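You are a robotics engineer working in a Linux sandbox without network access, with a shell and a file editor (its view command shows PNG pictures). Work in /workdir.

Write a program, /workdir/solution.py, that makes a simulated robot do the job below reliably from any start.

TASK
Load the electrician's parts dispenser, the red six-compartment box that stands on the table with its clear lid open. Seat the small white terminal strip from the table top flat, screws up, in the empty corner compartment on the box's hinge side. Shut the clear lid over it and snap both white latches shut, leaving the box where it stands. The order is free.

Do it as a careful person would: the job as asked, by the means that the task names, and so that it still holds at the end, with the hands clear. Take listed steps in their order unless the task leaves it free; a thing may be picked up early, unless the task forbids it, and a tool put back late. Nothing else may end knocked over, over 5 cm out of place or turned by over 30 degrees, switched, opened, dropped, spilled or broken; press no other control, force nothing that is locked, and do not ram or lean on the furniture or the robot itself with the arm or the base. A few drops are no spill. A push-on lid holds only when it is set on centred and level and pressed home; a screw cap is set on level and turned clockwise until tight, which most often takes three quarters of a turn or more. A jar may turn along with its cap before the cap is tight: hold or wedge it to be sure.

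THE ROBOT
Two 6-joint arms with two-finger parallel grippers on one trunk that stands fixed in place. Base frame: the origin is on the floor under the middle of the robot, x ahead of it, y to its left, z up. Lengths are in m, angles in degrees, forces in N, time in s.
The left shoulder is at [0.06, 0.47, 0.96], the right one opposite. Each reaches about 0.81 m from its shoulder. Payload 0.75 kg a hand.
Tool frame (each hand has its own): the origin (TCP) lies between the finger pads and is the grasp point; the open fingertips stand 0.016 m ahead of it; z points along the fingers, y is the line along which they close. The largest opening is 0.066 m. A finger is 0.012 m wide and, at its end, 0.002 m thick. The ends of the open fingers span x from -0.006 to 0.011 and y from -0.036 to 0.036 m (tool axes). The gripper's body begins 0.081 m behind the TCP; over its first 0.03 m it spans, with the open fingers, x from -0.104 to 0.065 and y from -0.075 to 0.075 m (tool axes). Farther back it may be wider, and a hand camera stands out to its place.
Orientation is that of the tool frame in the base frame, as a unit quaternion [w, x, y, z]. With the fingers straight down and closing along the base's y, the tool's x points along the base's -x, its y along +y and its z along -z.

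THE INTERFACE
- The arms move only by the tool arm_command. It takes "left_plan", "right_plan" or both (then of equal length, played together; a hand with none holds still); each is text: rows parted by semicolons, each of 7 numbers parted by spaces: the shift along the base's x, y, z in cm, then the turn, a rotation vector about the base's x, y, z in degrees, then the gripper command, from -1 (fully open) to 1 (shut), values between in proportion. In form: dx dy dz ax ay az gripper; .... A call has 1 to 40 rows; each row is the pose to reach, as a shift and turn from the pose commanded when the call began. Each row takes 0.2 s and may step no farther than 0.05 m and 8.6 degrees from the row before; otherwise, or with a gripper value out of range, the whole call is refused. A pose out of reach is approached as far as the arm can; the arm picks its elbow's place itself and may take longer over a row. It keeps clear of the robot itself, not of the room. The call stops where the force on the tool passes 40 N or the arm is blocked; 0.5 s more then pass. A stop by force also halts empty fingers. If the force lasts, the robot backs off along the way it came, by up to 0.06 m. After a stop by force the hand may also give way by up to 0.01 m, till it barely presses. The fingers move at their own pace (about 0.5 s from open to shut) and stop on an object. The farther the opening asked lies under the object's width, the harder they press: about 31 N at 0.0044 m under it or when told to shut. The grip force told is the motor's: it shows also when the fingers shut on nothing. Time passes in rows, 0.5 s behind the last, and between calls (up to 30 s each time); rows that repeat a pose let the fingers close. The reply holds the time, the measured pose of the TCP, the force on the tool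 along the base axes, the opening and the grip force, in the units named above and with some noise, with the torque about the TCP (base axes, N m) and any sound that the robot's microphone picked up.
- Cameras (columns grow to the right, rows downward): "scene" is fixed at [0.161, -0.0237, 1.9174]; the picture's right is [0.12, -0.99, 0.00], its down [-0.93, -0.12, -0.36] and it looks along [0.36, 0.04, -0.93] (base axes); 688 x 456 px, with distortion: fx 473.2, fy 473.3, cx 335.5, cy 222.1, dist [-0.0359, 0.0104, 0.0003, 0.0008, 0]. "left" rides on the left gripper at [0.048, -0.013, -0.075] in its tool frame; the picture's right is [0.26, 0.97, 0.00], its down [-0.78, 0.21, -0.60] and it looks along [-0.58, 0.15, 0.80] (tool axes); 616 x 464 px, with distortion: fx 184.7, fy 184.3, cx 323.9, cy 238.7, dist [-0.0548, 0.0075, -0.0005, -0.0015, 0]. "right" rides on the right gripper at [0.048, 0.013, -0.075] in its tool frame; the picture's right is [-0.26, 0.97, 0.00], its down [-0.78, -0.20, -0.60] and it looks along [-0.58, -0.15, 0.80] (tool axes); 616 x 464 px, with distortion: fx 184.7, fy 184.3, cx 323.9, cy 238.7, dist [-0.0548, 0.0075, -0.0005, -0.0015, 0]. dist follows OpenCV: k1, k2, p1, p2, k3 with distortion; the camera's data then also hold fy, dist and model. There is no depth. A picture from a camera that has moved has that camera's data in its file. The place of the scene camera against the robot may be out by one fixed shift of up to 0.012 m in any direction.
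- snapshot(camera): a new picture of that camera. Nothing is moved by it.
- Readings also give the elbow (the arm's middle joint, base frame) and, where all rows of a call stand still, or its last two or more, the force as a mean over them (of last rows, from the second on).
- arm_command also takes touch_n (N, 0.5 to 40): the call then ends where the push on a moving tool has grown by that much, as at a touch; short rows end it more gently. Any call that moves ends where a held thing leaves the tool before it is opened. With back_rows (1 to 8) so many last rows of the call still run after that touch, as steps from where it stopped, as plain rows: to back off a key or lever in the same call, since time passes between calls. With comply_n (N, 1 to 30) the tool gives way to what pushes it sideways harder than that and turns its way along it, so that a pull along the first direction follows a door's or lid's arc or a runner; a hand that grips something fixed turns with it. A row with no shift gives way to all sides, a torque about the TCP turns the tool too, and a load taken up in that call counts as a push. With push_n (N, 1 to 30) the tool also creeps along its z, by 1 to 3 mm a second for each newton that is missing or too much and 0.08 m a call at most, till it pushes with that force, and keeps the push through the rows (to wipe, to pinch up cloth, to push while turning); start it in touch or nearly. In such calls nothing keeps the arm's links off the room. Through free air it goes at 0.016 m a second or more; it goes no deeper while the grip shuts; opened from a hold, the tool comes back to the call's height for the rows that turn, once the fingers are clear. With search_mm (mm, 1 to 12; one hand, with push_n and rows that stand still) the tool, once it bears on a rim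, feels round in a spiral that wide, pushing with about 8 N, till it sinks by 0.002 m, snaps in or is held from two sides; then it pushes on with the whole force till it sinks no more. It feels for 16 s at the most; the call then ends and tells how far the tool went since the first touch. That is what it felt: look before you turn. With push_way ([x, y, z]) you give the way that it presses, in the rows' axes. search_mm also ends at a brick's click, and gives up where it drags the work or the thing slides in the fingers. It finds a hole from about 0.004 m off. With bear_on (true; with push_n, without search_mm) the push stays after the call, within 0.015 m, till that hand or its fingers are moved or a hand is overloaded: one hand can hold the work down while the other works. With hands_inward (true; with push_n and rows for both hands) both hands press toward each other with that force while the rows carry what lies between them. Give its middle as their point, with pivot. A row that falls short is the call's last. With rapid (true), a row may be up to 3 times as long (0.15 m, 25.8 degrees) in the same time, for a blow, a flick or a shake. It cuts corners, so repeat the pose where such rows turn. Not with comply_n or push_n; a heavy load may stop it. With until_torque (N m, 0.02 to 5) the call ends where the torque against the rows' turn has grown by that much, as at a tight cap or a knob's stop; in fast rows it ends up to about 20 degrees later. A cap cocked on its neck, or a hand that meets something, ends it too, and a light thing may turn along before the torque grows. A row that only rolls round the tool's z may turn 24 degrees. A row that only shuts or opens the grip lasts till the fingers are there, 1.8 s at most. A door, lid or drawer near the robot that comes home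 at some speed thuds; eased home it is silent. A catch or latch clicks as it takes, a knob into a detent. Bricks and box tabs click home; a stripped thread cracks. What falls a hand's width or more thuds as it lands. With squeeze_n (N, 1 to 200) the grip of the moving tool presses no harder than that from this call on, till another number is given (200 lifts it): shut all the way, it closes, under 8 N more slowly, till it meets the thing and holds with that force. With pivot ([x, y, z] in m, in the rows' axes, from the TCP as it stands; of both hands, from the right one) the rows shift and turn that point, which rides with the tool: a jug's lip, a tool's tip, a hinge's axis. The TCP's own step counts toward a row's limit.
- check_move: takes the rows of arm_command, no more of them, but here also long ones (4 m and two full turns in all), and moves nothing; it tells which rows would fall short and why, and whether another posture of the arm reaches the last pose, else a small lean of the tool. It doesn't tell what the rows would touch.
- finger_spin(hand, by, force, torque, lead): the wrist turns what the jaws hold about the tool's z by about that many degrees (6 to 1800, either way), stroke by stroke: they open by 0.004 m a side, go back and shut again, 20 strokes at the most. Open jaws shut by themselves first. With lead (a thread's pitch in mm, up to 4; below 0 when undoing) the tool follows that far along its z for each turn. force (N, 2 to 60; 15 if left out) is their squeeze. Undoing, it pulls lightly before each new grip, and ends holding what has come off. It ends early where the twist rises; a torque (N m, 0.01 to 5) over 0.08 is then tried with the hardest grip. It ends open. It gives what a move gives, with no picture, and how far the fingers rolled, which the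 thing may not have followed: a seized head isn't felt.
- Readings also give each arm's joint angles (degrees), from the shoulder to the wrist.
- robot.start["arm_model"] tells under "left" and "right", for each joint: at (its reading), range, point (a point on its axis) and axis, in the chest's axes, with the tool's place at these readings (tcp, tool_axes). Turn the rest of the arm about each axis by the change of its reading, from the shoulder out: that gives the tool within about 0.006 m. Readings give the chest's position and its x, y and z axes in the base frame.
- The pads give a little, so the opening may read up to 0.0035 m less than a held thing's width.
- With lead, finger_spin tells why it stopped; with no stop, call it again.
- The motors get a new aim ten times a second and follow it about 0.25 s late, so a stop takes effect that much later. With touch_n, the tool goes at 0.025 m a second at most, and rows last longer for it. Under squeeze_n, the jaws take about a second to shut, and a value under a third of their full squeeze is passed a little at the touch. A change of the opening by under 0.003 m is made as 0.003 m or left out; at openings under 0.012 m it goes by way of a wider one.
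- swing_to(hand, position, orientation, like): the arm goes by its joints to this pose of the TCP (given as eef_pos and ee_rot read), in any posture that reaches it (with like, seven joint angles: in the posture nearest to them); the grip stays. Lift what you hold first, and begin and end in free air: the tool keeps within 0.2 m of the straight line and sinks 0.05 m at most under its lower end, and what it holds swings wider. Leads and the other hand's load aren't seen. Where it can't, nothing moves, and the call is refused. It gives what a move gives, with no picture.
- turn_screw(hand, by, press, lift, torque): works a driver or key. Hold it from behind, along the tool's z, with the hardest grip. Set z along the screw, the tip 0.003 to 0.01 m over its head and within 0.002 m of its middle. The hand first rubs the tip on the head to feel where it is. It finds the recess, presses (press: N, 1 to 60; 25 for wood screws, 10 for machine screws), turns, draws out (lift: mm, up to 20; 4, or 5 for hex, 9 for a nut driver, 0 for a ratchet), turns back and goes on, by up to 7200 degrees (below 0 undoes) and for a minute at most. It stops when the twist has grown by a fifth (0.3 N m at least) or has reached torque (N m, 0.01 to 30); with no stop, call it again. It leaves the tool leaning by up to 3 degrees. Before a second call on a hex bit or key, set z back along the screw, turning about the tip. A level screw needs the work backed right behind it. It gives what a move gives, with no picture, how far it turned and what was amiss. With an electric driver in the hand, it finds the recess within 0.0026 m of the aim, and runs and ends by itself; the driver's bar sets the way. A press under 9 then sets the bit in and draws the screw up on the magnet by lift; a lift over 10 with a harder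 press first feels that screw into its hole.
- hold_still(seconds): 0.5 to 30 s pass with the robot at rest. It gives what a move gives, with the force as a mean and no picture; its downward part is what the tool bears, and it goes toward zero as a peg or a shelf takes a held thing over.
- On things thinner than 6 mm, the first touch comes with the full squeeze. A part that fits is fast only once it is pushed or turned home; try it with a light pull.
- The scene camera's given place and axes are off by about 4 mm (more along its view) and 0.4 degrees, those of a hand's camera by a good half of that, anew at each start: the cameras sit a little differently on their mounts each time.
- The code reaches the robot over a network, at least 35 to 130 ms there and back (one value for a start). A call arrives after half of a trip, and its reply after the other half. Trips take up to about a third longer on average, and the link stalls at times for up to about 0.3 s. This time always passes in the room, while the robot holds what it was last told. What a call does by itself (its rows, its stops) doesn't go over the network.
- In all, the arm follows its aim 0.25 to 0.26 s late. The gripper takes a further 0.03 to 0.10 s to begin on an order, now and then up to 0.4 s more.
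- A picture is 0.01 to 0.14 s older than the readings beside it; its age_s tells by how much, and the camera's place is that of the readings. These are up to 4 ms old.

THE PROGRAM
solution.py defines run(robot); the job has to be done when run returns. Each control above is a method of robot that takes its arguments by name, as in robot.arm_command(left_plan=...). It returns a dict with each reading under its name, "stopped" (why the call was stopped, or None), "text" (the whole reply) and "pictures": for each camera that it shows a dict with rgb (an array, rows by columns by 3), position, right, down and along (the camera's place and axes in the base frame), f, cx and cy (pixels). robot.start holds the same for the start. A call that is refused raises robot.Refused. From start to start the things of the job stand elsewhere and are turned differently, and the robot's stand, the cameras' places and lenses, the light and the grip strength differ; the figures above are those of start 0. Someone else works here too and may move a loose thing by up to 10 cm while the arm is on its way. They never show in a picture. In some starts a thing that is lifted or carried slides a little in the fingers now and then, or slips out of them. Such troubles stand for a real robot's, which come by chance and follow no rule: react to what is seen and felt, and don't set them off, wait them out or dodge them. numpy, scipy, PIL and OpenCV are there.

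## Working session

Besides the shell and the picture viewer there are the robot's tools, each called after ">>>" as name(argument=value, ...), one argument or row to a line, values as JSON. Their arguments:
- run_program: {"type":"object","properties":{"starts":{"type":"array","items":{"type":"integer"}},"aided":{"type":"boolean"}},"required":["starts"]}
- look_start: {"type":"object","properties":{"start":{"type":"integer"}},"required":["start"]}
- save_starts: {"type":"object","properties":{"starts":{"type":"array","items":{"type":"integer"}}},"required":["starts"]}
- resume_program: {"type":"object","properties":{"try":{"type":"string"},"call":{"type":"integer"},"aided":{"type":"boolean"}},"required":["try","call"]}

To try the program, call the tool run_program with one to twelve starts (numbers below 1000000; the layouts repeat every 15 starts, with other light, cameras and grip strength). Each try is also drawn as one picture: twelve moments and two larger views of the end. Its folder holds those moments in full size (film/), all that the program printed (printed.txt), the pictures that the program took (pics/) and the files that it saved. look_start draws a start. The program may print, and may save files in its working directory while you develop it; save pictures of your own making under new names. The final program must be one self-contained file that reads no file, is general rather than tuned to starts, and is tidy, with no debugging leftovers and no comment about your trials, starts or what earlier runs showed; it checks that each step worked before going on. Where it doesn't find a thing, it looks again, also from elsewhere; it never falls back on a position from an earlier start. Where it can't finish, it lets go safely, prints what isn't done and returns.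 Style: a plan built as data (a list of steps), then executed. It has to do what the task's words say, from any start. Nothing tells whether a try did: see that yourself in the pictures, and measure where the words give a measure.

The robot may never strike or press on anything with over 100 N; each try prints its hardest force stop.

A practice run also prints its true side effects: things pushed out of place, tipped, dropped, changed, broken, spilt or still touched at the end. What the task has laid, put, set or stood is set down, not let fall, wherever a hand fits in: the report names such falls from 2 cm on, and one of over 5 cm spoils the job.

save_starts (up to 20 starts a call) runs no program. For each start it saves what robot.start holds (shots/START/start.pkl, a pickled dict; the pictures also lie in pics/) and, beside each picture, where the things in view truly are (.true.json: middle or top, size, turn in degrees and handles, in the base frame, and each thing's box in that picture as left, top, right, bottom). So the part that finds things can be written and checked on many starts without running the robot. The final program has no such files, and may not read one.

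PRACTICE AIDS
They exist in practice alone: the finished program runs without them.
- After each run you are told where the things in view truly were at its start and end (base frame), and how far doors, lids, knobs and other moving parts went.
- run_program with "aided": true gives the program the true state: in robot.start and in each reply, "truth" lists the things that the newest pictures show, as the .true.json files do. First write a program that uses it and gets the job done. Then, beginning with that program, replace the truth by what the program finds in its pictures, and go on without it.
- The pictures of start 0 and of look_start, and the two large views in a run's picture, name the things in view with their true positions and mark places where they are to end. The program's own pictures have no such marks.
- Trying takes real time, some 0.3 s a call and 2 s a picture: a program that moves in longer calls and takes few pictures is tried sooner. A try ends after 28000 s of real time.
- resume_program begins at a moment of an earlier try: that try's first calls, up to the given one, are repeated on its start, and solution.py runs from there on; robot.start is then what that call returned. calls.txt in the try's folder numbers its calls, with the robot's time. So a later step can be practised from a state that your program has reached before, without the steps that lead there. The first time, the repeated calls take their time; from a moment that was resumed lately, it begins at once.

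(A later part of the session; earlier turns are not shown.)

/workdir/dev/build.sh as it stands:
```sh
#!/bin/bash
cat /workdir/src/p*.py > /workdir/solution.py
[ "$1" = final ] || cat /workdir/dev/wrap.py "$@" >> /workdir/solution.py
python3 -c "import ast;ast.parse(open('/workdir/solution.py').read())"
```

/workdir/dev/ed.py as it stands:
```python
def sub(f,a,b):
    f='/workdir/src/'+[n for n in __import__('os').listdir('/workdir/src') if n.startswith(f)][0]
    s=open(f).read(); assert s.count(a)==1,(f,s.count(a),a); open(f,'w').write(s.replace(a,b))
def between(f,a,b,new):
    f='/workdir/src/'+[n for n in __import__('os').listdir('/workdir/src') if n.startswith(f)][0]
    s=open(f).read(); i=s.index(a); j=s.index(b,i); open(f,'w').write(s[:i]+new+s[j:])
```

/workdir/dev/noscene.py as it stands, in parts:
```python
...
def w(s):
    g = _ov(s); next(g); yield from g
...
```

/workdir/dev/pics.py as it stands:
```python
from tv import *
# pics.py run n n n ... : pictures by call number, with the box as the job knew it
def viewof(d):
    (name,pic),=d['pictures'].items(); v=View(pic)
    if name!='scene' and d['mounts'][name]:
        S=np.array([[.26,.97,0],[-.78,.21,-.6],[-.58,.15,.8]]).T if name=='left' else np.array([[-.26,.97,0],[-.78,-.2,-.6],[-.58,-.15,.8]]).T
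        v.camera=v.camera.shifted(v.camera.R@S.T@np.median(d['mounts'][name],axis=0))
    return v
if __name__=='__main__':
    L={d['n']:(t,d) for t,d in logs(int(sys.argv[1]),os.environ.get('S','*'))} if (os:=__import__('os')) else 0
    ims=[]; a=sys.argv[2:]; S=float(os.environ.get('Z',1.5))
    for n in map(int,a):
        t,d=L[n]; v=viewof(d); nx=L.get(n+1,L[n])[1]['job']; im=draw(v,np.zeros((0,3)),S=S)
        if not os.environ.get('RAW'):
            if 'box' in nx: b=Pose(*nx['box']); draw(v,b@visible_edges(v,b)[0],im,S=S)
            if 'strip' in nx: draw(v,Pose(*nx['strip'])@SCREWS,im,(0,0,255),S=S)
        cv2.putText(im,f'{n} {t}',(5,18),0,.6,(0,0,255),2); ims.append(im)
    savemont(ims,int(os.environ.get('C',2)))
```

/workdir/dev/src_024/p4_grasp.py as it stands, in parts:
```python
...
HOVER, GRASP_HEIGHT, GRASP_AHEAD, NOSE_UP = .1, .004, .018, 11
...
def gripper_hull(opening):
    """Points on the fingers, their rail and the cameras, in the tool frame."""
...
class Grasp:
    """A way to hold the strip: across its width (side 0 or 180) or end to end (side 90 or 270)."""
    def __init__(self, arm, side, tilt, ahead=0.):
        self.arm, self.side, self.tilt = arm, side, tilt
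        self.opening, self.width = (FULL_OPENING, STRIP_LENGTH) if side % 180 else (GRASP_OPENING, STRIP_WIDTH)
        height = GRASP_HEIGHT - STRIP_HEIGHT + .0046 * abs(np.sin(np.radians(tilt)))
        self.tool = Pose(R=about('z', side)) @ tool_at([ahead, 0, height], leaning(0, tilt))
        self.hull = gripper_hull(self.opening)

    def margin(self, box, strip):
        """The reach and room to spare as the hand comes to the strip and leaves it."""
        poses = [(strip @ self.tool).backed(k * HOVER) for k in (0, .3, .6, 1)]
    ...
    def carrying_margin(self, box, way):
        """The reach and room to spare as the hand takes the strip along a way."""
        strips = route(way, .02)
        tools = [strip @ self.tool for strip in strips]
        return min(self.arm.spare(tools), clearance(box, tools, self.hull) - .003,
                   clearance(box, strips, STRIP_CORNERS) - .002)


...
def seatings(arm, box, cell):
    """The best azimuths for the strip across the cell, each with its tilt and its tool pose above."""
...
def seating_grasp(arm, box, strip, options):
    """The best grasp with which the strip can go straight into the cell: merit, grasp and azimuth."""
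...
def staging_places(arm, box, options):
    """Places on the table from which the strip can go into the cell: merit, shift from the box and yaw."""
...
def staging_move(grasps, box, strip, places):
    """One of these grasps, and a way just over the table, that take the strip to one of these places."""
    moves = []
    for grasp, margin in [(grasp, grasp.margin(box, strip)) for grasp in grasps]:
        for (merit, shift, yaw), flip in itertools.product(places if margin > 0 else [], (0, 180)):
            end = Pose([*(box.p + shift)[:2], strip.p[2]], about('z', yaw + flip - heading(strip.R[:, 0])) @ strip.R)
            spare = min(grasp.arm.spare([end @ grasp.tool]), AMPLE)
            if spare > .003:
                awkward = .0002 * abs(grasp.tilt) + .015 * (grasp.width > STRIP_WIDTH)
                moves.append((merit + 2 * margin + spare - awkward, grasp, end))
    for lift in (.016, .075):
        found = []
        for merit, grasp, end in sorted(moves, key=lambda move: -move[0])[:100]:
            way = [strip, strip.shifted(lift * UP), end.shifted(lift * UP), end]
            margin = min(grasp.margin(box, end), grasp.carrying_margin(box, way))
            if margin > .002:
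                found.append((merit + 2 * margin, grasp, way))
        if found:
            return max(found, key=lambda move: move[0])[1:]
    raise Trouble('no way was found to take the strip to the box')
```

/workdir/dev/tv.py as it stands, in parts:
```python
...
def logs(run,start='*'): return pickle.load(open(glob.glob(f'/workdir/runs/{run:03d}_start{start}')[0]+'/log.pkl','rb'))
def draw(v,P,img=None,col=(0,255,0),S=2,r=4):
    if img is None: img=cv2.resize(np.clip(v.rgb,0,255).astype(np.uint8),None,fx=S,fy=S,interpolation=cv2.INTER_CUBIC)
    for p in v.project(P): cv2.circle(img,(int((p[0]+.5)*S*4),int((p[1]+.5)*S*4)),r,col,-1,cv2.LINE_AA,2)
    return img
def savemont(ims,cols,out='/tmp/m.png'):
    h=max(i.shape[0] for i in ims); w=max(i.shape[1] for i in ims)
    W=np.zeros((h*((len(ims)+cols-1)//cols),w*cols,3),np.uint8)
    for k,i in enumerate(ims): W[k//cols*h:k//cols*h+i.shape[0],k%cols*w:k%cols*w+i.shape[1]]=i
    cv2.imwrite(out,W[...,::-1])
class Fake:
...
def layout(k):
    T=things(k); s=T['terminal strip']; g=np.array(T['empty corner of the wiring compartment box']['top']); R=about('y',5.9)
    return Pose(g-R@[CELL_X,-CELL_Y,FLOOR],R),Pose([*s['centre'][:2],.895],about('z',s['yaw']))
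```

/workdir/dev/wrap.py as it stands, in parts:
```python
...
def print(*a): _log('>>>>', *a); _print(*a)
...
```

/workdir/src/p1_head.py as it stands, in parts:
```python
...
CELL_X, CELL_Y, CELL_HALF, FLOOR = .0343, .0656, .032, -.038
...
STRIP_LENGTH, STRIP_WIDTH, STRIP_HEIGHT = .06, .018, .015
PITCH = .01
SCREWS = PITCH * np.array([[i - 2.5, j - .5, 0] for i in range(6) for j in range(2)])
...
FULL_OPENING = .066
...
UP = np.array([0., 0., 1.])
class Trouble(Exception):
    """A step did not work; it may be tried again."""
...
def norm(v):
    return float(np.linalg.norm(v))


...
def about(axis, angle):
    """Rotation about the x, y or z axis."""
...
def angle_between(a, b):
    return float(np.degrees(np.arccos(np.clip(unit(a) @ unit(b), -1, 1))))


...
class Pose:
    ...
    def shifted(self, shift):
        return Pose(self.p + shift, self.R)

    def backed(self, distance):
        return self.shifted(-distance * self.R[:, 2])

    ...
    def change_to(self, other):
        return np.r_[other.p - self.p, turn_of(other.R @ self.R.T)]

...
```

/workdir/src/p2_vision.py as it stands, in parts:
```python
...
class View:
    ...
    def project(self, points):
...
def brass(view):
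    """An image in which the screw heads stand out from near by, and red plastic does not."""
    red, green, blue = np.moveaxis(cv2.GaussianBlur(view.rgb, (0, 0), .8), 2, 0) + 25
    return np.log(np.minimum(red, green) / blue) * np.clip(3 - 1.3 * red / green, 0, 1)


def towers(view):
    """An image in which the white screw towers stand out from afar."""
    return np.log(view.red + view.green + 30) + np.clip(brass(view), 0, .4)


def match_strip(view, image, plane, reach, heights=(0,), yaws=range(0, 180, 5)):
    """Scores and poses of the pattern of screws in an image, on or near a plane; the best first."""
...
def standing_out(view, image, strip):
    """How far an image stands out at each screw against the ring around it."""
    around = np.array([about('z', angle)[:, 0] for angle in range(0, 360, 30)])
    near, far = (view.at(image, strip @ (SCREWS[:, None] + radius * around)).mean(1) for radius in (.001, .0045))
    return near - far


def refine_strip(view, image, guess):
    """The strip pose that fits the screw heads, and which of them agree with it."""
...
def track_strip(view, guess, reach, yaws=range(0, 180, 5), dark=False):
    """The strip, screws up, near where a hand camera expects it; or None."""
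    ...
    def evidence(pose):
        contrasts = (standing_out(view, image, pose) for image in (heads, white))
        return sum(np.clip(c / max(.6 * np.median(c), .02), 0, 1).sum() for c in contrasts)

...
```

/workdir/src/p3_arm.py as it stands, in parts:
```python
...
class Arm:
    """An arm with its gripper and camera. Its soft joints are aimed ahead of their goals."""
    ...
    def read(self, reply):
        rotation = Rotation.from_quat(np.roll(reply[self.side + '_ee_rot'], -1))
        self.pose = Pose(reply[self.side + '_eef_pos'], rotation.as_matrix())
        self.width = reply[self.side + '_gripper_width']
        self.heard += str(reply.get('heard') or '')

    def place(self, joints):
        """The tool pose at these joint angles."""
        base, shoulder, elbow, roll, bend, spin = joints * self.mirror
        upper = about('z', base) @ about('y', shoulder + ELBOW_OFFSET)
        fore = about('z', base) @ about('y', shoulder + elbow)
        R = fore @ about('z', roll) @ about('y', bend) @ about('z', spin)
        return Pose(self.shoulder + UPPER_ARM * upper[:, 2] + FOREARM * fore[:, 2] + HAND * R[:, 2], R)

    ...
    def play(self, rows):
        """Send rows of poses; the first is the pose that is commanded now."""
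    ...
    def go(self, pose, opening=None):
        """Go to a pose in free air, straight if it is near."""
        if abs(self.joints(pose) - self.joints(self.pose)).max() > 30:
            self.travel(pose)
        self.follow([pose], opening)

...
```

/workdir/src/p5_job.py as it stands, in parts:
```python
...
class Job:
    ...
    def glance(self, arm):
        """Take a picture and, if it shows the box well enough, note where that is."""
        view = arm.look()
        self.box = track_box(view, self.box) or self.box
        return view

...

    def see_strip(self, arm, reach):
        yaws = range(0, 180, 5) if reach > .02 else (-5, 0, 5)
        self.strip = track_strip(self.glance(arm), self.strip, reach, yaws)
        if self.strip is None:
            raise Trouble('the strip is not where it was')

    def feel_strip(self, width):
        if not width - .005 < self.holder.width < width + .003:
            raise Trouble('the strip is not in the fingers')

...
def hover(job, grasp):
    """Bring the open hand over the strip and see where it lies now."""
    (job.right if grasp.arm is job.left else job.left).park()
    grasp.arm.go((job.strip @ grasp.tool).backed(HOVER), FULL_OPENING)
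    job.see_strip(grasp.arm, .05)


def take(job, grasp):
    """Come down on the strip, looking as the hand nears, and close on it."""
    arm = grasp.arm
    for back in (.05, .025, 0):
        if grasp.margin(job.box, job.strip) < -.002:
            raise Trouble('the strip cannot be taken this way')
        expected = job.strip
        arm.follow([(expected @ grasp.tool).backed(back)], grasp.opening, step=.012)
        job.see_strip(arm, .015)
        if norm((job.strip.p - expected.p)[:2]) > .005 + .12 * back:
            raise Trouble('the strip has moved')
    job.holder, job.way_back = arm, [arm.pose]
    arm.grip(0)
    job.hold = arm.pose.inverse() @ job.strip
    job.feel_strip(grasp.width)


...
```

View /tmp/m.png

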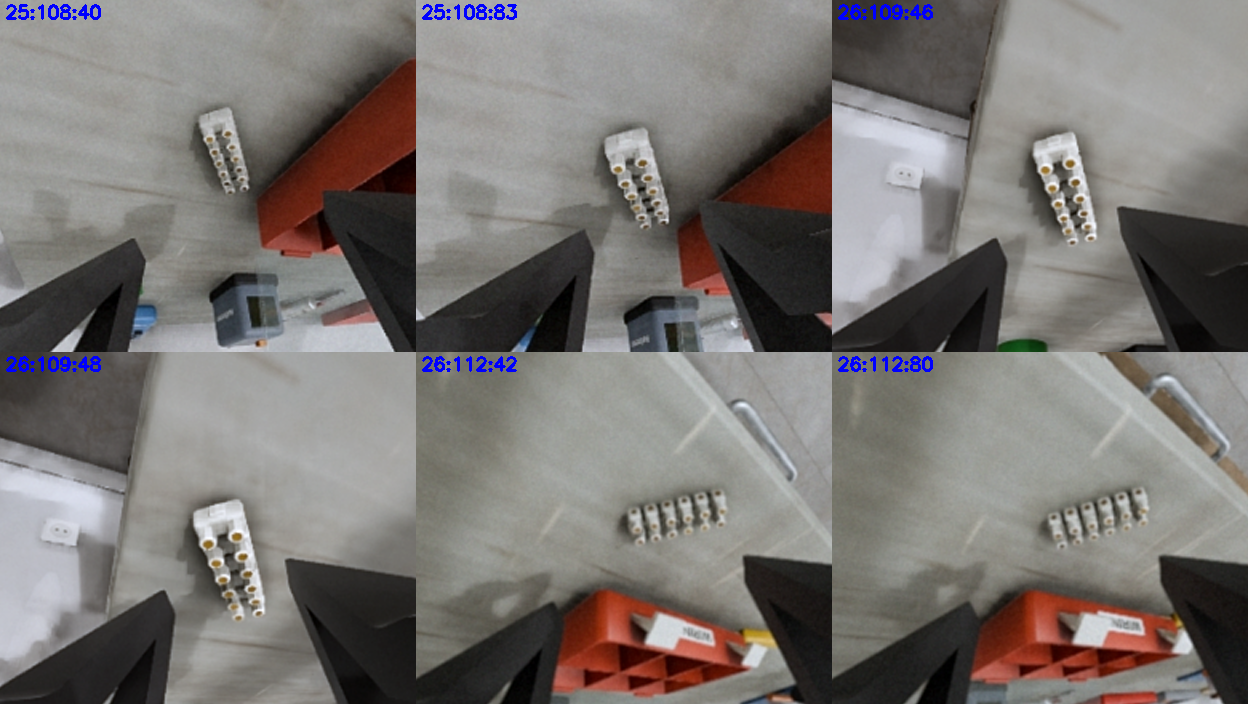

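```bash
cd /workdir/dev; cat > t31.py <<'E'
from pics import *
# collect the on-table looks at the strip
out=[]
for f in sorted(glob.glob('/workdir/runs/02[1-9]_start*')+glob.glob('/workdir/runs/03*_start*')):
    r,s=int(f.split('/')[-1][:3]),int(f.split('start')[1])
    try: L=logs(r,s)
    except Exception: continue
    T={}
    for t,d in L:
        for x in d.get('truth') or []: T[x['name']]=x
        for name,a,res in d.get('calls',[])[:3]:
            if name!='track_strip' or not d.get('pictures') or len(a)<3 or a[1]==.01: continue
            (nm,pic),=d['pictures'].items()
            out.append(dict(key=(r,s,d['n']),d=dict(pictures={nm:pic},mounts=d['mounts']),guess=a[0],reach=a[1],yaws=a[2],res=res,truth=T.get('terminal strip'),where=t))
pickle.dump(out,open('/tmp/looks.pkl','wb')); print(len(out))
E
python3 t31.py; cat > t32.py <<'E'
from pics import *
import tv
LK=pickle.load(open('/tmp/looks.pkl','rb'))
for x in LK:
    v=viewof(x['d']); g=Pose(*x['guess']); ang=angle_between(v.camera.p-g.p,UP); dist=norm(v.camera.p-g.p)
    if x['res'] is None: print(x['key'],'None',round(ang),round(dist,2),x['where'][-25:]); continue
    p=Pose(*x['res']); heads,white=brass(v),towers(v); n=refine_strip(v,heads,p)[1].sum()
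    if n<12:
        o=[]
        for k in (-1,0,1):
            q,a=refine_strip(v,heads,p@Pose([k*PITCH,0,0])); c=[standing_out(v,im,q) for im in (heads,white)]
            o.append('%d %.1f %.1f'%(a.sum(),*[np.clip(z/max(.6*np.median(z),.02),0,1).sum() for z in c]))
        print(x['key'],n,round(ang),round(dist,2),o)
E
python3 t32.py
```

```text
380
(21, 2, 23) 9 14 0.19 ['7 8.6 9.0', '9 9.7 10.3', '9 9.0 9.5']
(21, 3, 23) 10 50 0.19 ['9 9.5 8.4', '10 11.0 8.2', '9 9.0 7.8']
(21, 3, 25) 5 47 0.19 ['4 7.6 7.0', '5 8.4 9.3', '4 6.9 8.8']
(21, 3, 27) 11 51 0.14 ['10 9.6 8.7', '11 9.8 10.6', '9 8.6 8.9']
(21, 3, 29) 9 56 0.12 ['8 9.4 7.0', '9 10.5 6.9', '7 8.8 5.9']
(21, 3, 31) 11 61 0.09 ['9 8.7 7.4', '11 9.8 8.3', '9 9.3 7.2']
(21, 6, 61) 9 47 0.09 ['9 9.6 10.0', '9 9.9 11.9', '8 8.9 10.0']
(21, 8, 48) 11 8 0.19 ['9 11.0 9.4', '11 11.7 11.5', '9 10.0 10.3']
(21, 8, 68) 9 8 0.19 ['9 9.9 10.3', '9 11.9 11.8', '7 10.5 9.9']
(21, 8, 92) 11 11 0.19 ['10 9.8 9.8', '11 11.8 11.1', '9 10.0 9.3']
(22, 4, 87) 11 7 0.18 ['10 10.1 10.3', '11 11.7 11.9', '9 9.7 10.0']
(22, 8, 49) 10 4 0.19 ['9 10.4 9.2', '10 11.5 11.0', '9 9.8 10.2']
(22, 9, 40) 11 2 0.18 ['10 9.8 9.8', '11 11.7 10.7', '10 10.1 9.3']
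(23, 11, 23) None 13 0.14 ake>see_strip>glance>look
(23, 11, 52) 11 25 0.1 ['9 9.9 10.1', '11 11.9 11.9', '10 9.9 10.0']
(23, 12, 51) 10 6 0.19 ['10 10.0 9.8', '10 10.2 10.9', '7 9.2 9.2']
(23, 9, 21) 11 4 0.18 ['9 10.3 9.5', '11 11.8 10.7', '10 10.0 9.9']
(24, 100, 24) 11 50 0.19 ['10 10.0 12.0', '11 12.0 12.0', '9 10.2 10.1']
(24, 100, 26) 11 46 0.19 ['9 9.4 11.0', '11 10.9 11.7', '9 9.2 10.1']
(24, 100, 46) 11 48 0.18 ['9 10.2 10.2', '11 11.8 10.8', '9 9.9 8.9']
(24, 100, 157) 11 17 0.19 ['10 10.0 9.5', '11 12.0 9.2', '9 10.7 8.2']
(24, 100, 159) 11 20 0.18 ['9 10.0 8.8', '11 12.0 8.6', '9 10.9 8.0']
(24, 100, 177) 11 21 0.18 ['10 10.1 9.4', '11 12.0 11.3', '10 10.2 10.0']
(24, 102, 41) 11 39 0.19 ['9 10.0 10.2', '11 12.0 12.0', '10 10.0 12.0']
(24, 102, 47) None 38 0.12 ake>see_strip>glance>look
(24, 102, 87) None 51 0.19 rip>see_strip>glance>look
(24, 103, 19) 10 44 0.19 ['9 9.1 11.8', '10 11.0 11.8', '9 9.1 9.7']
(24, 104, 80) 11 18 0.09 ['9 10.0 7.4', '11 12.0 9.0', '10 10.0 7.1']
(24, 105, 19) 10 36 0.19 ['8 10.3 10.6', '10 12.0 10.0', '10 10.0 10.4']
(24, 13, 27) 11 67 0.1 ['10 10.0 7.1', '11 10.7 9.4', '10 9.2 8.1']
(24, 14, 41) 11 38 0.19 ['10 10.4 10.0', '11 11.4 12.0', '9 9.7 10.0']
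(25, 108, 40) 10 48 0.19 ['8 8.2 8.3', '10 9.4 8.3', '12 10.4 7.2']
(25, 108, 81) 11 49 0.19 ['10 9.6 10.2', '11 11.0 9.8', '9 9.5 8.8']
(25, 108, 83) 10 54 0.15 ['8 8.2 7.4', '10 9.7 7.4', '12 10.9 6.0']
(25, 108, 122) 11 39 0.19 ['10 10.0 10.0', '11 11.1 9.6', '9 9.2 8.7']
(25, 109, 89) 10 5 0.13 ['12 12.0 12.0', '10 10.1 10.0', '8 8.2 8.1']
(26, 109, 44) 10 43 0.19 ['8 7.9 10.3', '10 9.8 11.9', '12 11.4 10.2']
(26, 109, 46) 10 49 0.14 ['8 8.0 10.1', '10 10.0 11.0', '12 11.3 9.6']
(26, 109, 48) 10 53 0.12 ['8 8.0 10.0', '10 10.0 11.1', '12 11.8 9.2']
(26, 109, 90) 11 50 0.19 ['9 9.6 10.7', '11 11.5 9.1', '9 9.8 7.7']
(26, 112, 42) None 45 0.19 ver>see_strip>glance>look
(26, 112, 80) None 51 0.19 ver>see_strip>glance>look
(26, 112, 120) 7 51 0.19 ['6 9.7 3.3', '7 11.1 2.0', '6 9.7 3.0']
(26, 112, 128) 11 43 0.19 ['9 10.1 10.1', '11 12.0 11.8', '9 10.0 11.6']
(26, 112, 147) 11 44 0.19 ['9 10.0 10.0', '11 12.0 11.6', '10 10.0 11.1']
```

```bash
cd /workdir/dev; cat > /tmp/e.py <<'E'
from ed import *
between('p2','    def evidence(pose):','    if agreeing.sum() < 8','''    def evidence(fit):
        contrasts = (standing_out(view, image, fit[0]) for image in (heads, white))
        return fit[1].sum() + sum(np.clip(c / max(.6 * np.median(c), .02), 0, 1).sum() for c in contrasts)

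    def best(poses):
        return max((refine_strip(view, heads, pose) for pose in poses), key=evidence)

    strip, _ = best([guess] + [pose for image in (white, heads) for _, pose in
                               match_strip(view, image, guess, reach, np.arange(-.024, .025, .008), yaws)[:4]])
    strip, agreeing = best(strip @ Pose([k * PITCH, 0, 0]) for k in (0, -1, 1, -2, 2))
''')
E
PYTHONPATH=. python3 /tmp/e.py; cat > t33.py <<'E'
from pics import *
import tv, multiprocessing as mp
cv2.setNumThreads(1)
LK=pickle.load(open('/tmp/looks.pkl','rb'))
def one(x):
    v=viewof(x['d']); g=Pose(*x['guess']); t=time.process_time(); p=track_strip(v,g,x['reach'],x['yaws']); t=time.process_time()-t
    o=x['res'] and Pose(*x['res']); n=p and refine_strip(v,brass(v),p)[1].sum(); no=o and refine_strip(v,brass(v),o)[1].sum()
    ch=(o.change_to(p)*[1e3,1e3,1e3,1,1,1]).round() if p and o else None
    return x['key'],no,n,ch,round(t,1),p and round(angle_between(p.R[:,2],UP))
R=mp.Pool(2).map(one,LK)
for r in R:
    if r[3] is None or abs(r[3][:3]).max()>2 or abs(r[3][3:]).max()>4 or r[2]<10: print(*r)
print(np.mean([r[1] or 0 for r in R]),np.mean([r[2] or 0 for r in R]),max(r[4] for r in R))
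E
OMP_NUM_THREADS=1 python3 t33.py
```

```text
(21, 2, 23) 9 9 [ 0. -0.  0.  0. -0. -0.] 3.5 5
(21, 3, 25) 5 5 [ 0.  0. -0.  0. -0.  0.] 3.5 4
(21, 3, 29) 9 9 [-0.  0. -0. -0. -0. -0.] 0.4 3
(21, 6, 61) 9 9 [-0.  0. -0.  0.  0.  0.] 0.5 3
(21, 8, 68) 9 9 [ 0. -0.  0.  0. -0. -0.] 3.6 4
(23, 11, 23) None None None 0.4 None
(24, 102, 47) None None None 0.4 None
(24, 102, 87) None None None 2.7 None
(25, 108, 40) 10 12 [ 9.  7. -1.  0. -0.  0.] 3.9 2
(25, 108, 83) 10 12 [ 8.  6. -0.  0.  0.  0.] 0.4 2
(26, 109, 44) 10 12 [ 8.  7.  0. -0. -0.  0.] 3.7 6
(26, 109, 46) 10 12 [ 8.  6.  1. -0. -0.  0.] 0.4 4
(26, 109, 48) 10 12 [ 8.  6.  1. -0.  0.  0.] 0.4 4
(26, 112, 42) None 11 None 3.5 3
(26, 112, 80) None None None 3.4 None
(26, 112, 120) 7 7 [-0. -0. -0.  0. -0.  0.] 3.9 13
11.660526315789474 11.715789473684211 4.6
```

```bash
cd /workdir/dev; cat > t34.py <<'E'
from pics import *
LK={x['key']:x for x in pickle.load(open('/tmp/looks.pkl','rb'))}
ims=[]
for key in [(24,102,87),(26,112,80),(26,112,120),(21,3,25)]:
    x=LK[key]; v=viewof(x['d']); g=Pose(*x['guess']); heads,white=brass(v),towers(v); S=5
    print(key, x['reach'], (np.array(x['truth']['centre'])+[0,0,.0075]-g.p).round(3))
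    for im,col in ((white,(0,0,255)),(heads,(0,255,0))):
        m=match_strip(v,im,g,x['reach'],np.arange(-.024,.025,.008),x['yaws'])
        print([(round(s,2),int(refine_strip(v,heads,p)[1].sum()),round((p.p-g.p)[2]*1e3)) for s,p in m[:6]])
        q=refine_strip(v,heads,m[0][1])[0]
        img=draw(v,q@SCREWS,None,col,S=S,r=6); c=(v.project(q.p)*S).astype(int); ims.append(img[c[1]-130:c[1]+130,c[0]-200:c[0]+200])
    h=cv2.resize(np.clip(heads*600,0,255).astype(np.uint8),None,fx=S,fy=S,interpolation=cv2.INTER_NEAREST); ims.append(np.dstack([h]*3)[c[1]-130:c[1]+130,c[0]-200:c[0]+200])
savemont(ims,3)
E
python3 t34.py
```

```text
(24, 102, 87) 0.03 [-0.004 -0.002 -0.003]
[(0.69, 0, 0), (0.68, 0, 8), (0.64, 6, -8), (0.64, 0, 0), (0.59, 0, 0), (0.57, 5, -8)]
[(0.37, 3, -24), (0.37, 0, 0), (0.36, 4, -16), (0.35, 6, 8), (0.35, 0, -8), (0.34, 4, 23)]
(26, 112, 80) 0.05 [-0.018  0.004  0.006]
[(0.68, 4, 0), (0.66, 7, 8), (0.66, 5, 0), (0.63, 3, 8), (0.6, 5, 0), (0.59, 1, 8)]
[(0.57, 5, -8), (0.5, 6, -16), (0.49, 5, -8), (0.49, 5, 0), (0.48, 5, 0), (0.45, 7, -8)]
(26, 112, 120) 0.05 [-0.017  0.003  0.006]
[(0.68, 8, 0), (0.68, 3, 0), (0.65, 2, 8), (0.63, 1, 8), (0.59, 3, 8), (0.59, 4, 0)]
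[(0.57, 6, -8), (0.5, 4, -16), (0.5, 5, 0), (0.48, 4, -8), (0.48, 4, 0), (0.44, 6, -8)]
(21, 3, 25) 0.05 [-0.002  0.005  0.009]
[(0.64, 5, 9), (0.62, 3, 17), (0.6, 8, 0), (0.6, 3, -8), (0.56, 4, 17), (0.54, 4, 9)]
[(0.4, 2, 14), (0.4, 3, 14), (0.39, 4, 9), (0.38, 8, 0), (0.38, 3, 14), (0.38, 5, -2)]
```

View /tmp/m.png

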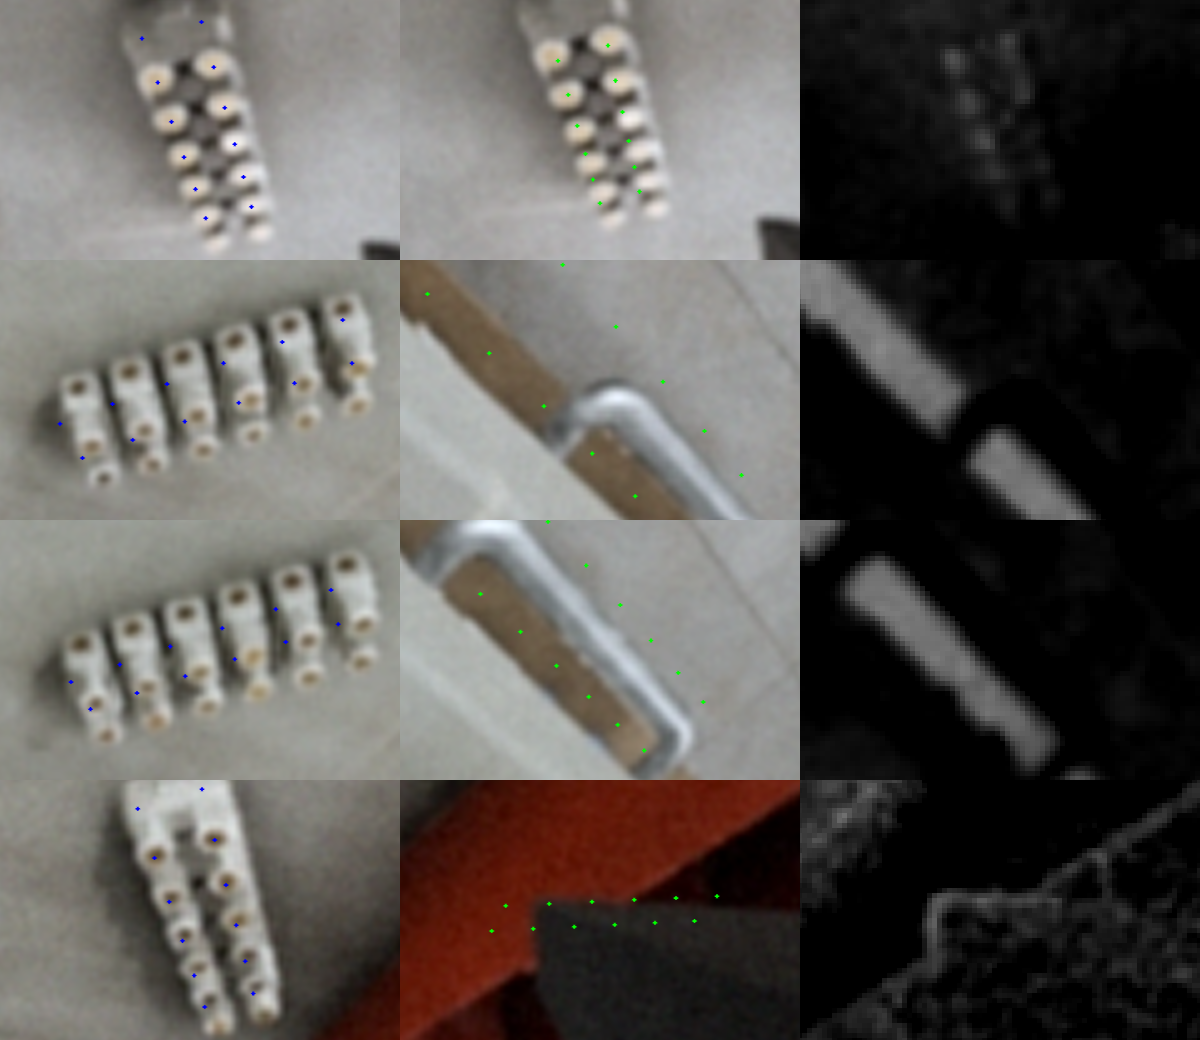

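```bash
cd /workdir/dev; cat > /tmp/e.py <<'E'
from ed import *
between('p2','    strip, _ = best([guess]','    strip, agreeing = best(strip @','''    heights = np.arange(-.024, .025, .008)
    rough = match_strip(view, white, guess, reach, heights, yaws)[:4]
    fine = match_strip(view, heads, rough[0][1], .005, heights, (-5, 0, 5))[:4]
    strip, _ = best([guess] + [pose for _, pose in rough + fine])
''')
E
PYTHONPATH=. python3 /tmp/e.py; OMP_NUM_THREADS=1 python3 t33.py; cat > t35.py <<'E'
from tv import *
import tv, multiprocessing as mp
src=open('/workdir/src/p4_grasp.py').read()
def one(a):
    k,seed,pen=a; rng=np.random.default_rng(seed*100+k)
    exec(src.replace('.0002 * abs(grasp.tilt)',f'.0002 * abs(grasp.tilt) + {pen} * max(-grasp.tilt - 10, 0)'),vars(tv))
    r=Fake(k); L,R=Arm(r,'left'),Arm(r,'right'); box,strip=layout(k); cell=np.array([CELL_X,-CELL_Y-.0015,0])
    if seed: strip=Pose(strip.p+[*rng.normal(0,.01,2),0],about('z',rng.normal(0,4))@strip.R); box=box.shifted([*rng.normal(0,.006,2),0])
    op=tv.seatings(L,box,cell); d=tv.seating_grasp(L,box,strip,op)
    if d[0]>.004: return 'direct'
    pl=list(tv.staging_places(L,box,op))
    grasps = [tv.Grasp(arm, side, tilt) for arm in (R,L) for side in (0, 180, 90, 270) for tilt in range(-35, 46, 5)]
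    try: g,w=tv.staging_move(grasps,box,strip,pl)
    except Trouble: return 'none'
    return '%s%s%d(%d,%d,%d)'%(g.arm.side[0],'E' if g.side%180 else '',g.tilt,*np.round(np.array([g.margin(box,strip),g.carrying_margin(box,w),tv.seating_grasp(L,box,w[-1],op)[0]])*1e3))
P=mp.Pool(2)
for k in range(15):
    print(k,' | '.join(' '.join(P.map(one,[(k,s,pen) for s in range(2)])) for pen in (0,.0004,.001)))
E
OMP_NUM_THREADS=1 python3 t35.py
```

```text
(21, 2, 23) 9 9 [ 0. -0.  0.  0. -0. -0.] 2.2 5
(21, 3, 25) 5 5 [-0.  0. -0. -0. -0.  0.] 1.8 4
(21, 3, 29) 9 9 [-0.  0. -0. -0. -0. -0.] 0.4 3
(21, 6, 61) 9 9 [-0.  0. -0.  0.  0.  0.] 0.4 3
(21, 8, 68) 9 9 [ 0. -0. -0.  0. -1. -0.] 1.9 4
(23, 11, 23) None None None 0.3 None
(24, 102, 47) None None None 0.2 None
(24, 102, 87) None None None 1.5 None
(25, 108, 40) 10 12 [ 9.  7. -1.  0. -0.  0.] 1.8 2
(25, 108, 83) 10 12 [ 8.  6. -0.  0.  0.  0.] 0.4 2
(25, 109, 89) 10 12 [ 8. -6.  0. -0.  0. -0.] 0.4 2
(26, 109, 44) 10 12 [ 8.  7.  0. -0. -0.  0.] 1.8 6
(26, 109, 46) 10 12 [ 8.  6.  1. -0. -0.  0.] 0.4 4
(26, 109, 48) 10 12 [ 8.  6.  1. -0.  0.  0.] 0.4 4
(26, 112, 42) None 11 None 1.8 3
(26, 112, 80) None 8 None 1.8 3
(26, 112, 120) 7 9 [ -2.   1.   8.   8. -10.  -7.] 1.8 2
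11.660526315789474 11.74736842105263 2.5
0 r-20(20,36,17) r-20(20,36,16) | r20(20,36,17) r20(20,36,16) | r20(20,36,17) r20(20,36,16)
1 r-25(20,26,20) r-25(20,24,19) | r25(20,29,20) r25(20,26,19) | r25(20,29,20) r25(20,26,19)
2 r0(20,28,16) r0(20,28,15) | r0(20,28,16) r0(20,28,15) | r0(20,28,16) r0(20,28,15)
3 r-35(17,15,16) r-25(20,22,16) | r-35(17,15,16) r-25(20,22,16) | r-35(17,15,16) r-25(20,22,16)
4 r-25(20,31,20) r-25(20,31,20) | r-15(20,39,16) r-15(20,34,16) | r-15(20,39,16) r-15(20,34,16)
5 r-25(20,31,20) r-25(20,31,20) | r25(20,22,20) r-10(20,39,16) | r25(20,22,20) r-10(20,39,16)
6 l-20(20,29,20) l-20(20,24,20) | r-10(20,39,16) r-10(20,40,16) | r-10(20,39,16) r-10(20,40,16)
7 l-35(20,19,18) l-25(20,20,20) | l-35(20,19,18) l-25(20,20,20) | rE45(20,18,20) l-25(20,20,20)
8 rE40(20,17,20) r35(14,14,17) | rE40(20,17,20) r35(14,14,17) | rE40(20,17,20) r35(14,14,17)
9 r-5(20,30,16) r-5(20,30,16) | r-5(20,30,16) r-5(20,30,16) | r-5(20,30,16) r-5(20,30,16)
10 r-30(18,18,7) r-35(13,13,10) | r-30(18,18,7) r-35(13,13,10) | r30(18,12,7) r25(11,7,15)
11 r25(20,30,20) r-25(20,31,20) | r25(20,30,20) r25(20,30,20) | r25(20,30,20) r25(20,30,20)
12 l-15(20,20,20) l-20(20,20,20) | l-15(20,20,20) l-20(20,20,20) | l-15(20,20,20) l-15(20,20,20)
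13 r-30(20,26,20) r-35(20,25,20) | r-30(20,26,20) r35(20,30,16) | r-30(20,26,20) r35(20,30,16)
14 r45(14,12,20) r45(19,19,20) | r45(14,12,20) r45(19,19,20) | r45(14,12,20) r45(19,19,20)
```

```bash
cd /workdir/dev; cat > /tmp/e.py <<'E'
from ed import *
sub('p4','''                awkward = .0002 * abs(grasp.tilt) + .015 * (grasp.width > STRIP_WIDTH)
                moves.append((merit + 2 * margin + spare - awkward, grasp, end))
''','''                moves.append((merit + 2 * margin + spare - grasp.awkwardness, grasp, end))
''')
sub('p4','''        self.hull = gripper_hull(self.opening)
''','''        self.hull = gripper_hull(self.opening)
        # Leaning back, the camera sees the screws at a shallow angle; end to end, the fingers have little play.
        self.awkwardness = .0002 * max(tilt, -2.5 * tilt) + .015 * (self.width > STRIP_WIDTH)
''')
between('p5','    def see_strip(','    def feel_strip','''    def see_strip(self, arm, reach):
        """Whether the strip shows near where it was; if so, note its place."""
        yaws = range(0, 180, 5) if reach > .02 else (-5, 0, 5)
        strip = track_strip(self.glance(arm), self.strip, reach, yaws)
        self.strip = strip or self.strip
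        return strip is not None

''')
sub('p5','''    grasp.arm.go((job.strip @ grasp.tool).backed(HOVER), FULL_OPENING)
    job.see_strip(grasp.arm, .05)
''','''    for back, opening in ((HOVER, FULL_OPENING), (.07, grasp.opening)):
        grasp.arm.go((job.strip @ grasp.tool).backed(back), opening)
        if job.see_strip(grasp.arm, .05):
            return
    raise Trouble('the strip is not where it was')
''')
sub('p5','''        job.see_strip(arm, .015)
        if norm((job.strip.p - expected.p)[:2]) > .005 + .12 * back:
''','''        if not job.see_strip(arm, .015) or norm((job.strip.p - expected.p)[:2]) > .005 + .12 * back:
''')
E
PYTHONPATH=. python3 /tmp/e.py; ./build.sh
```

```text
(no output)
```

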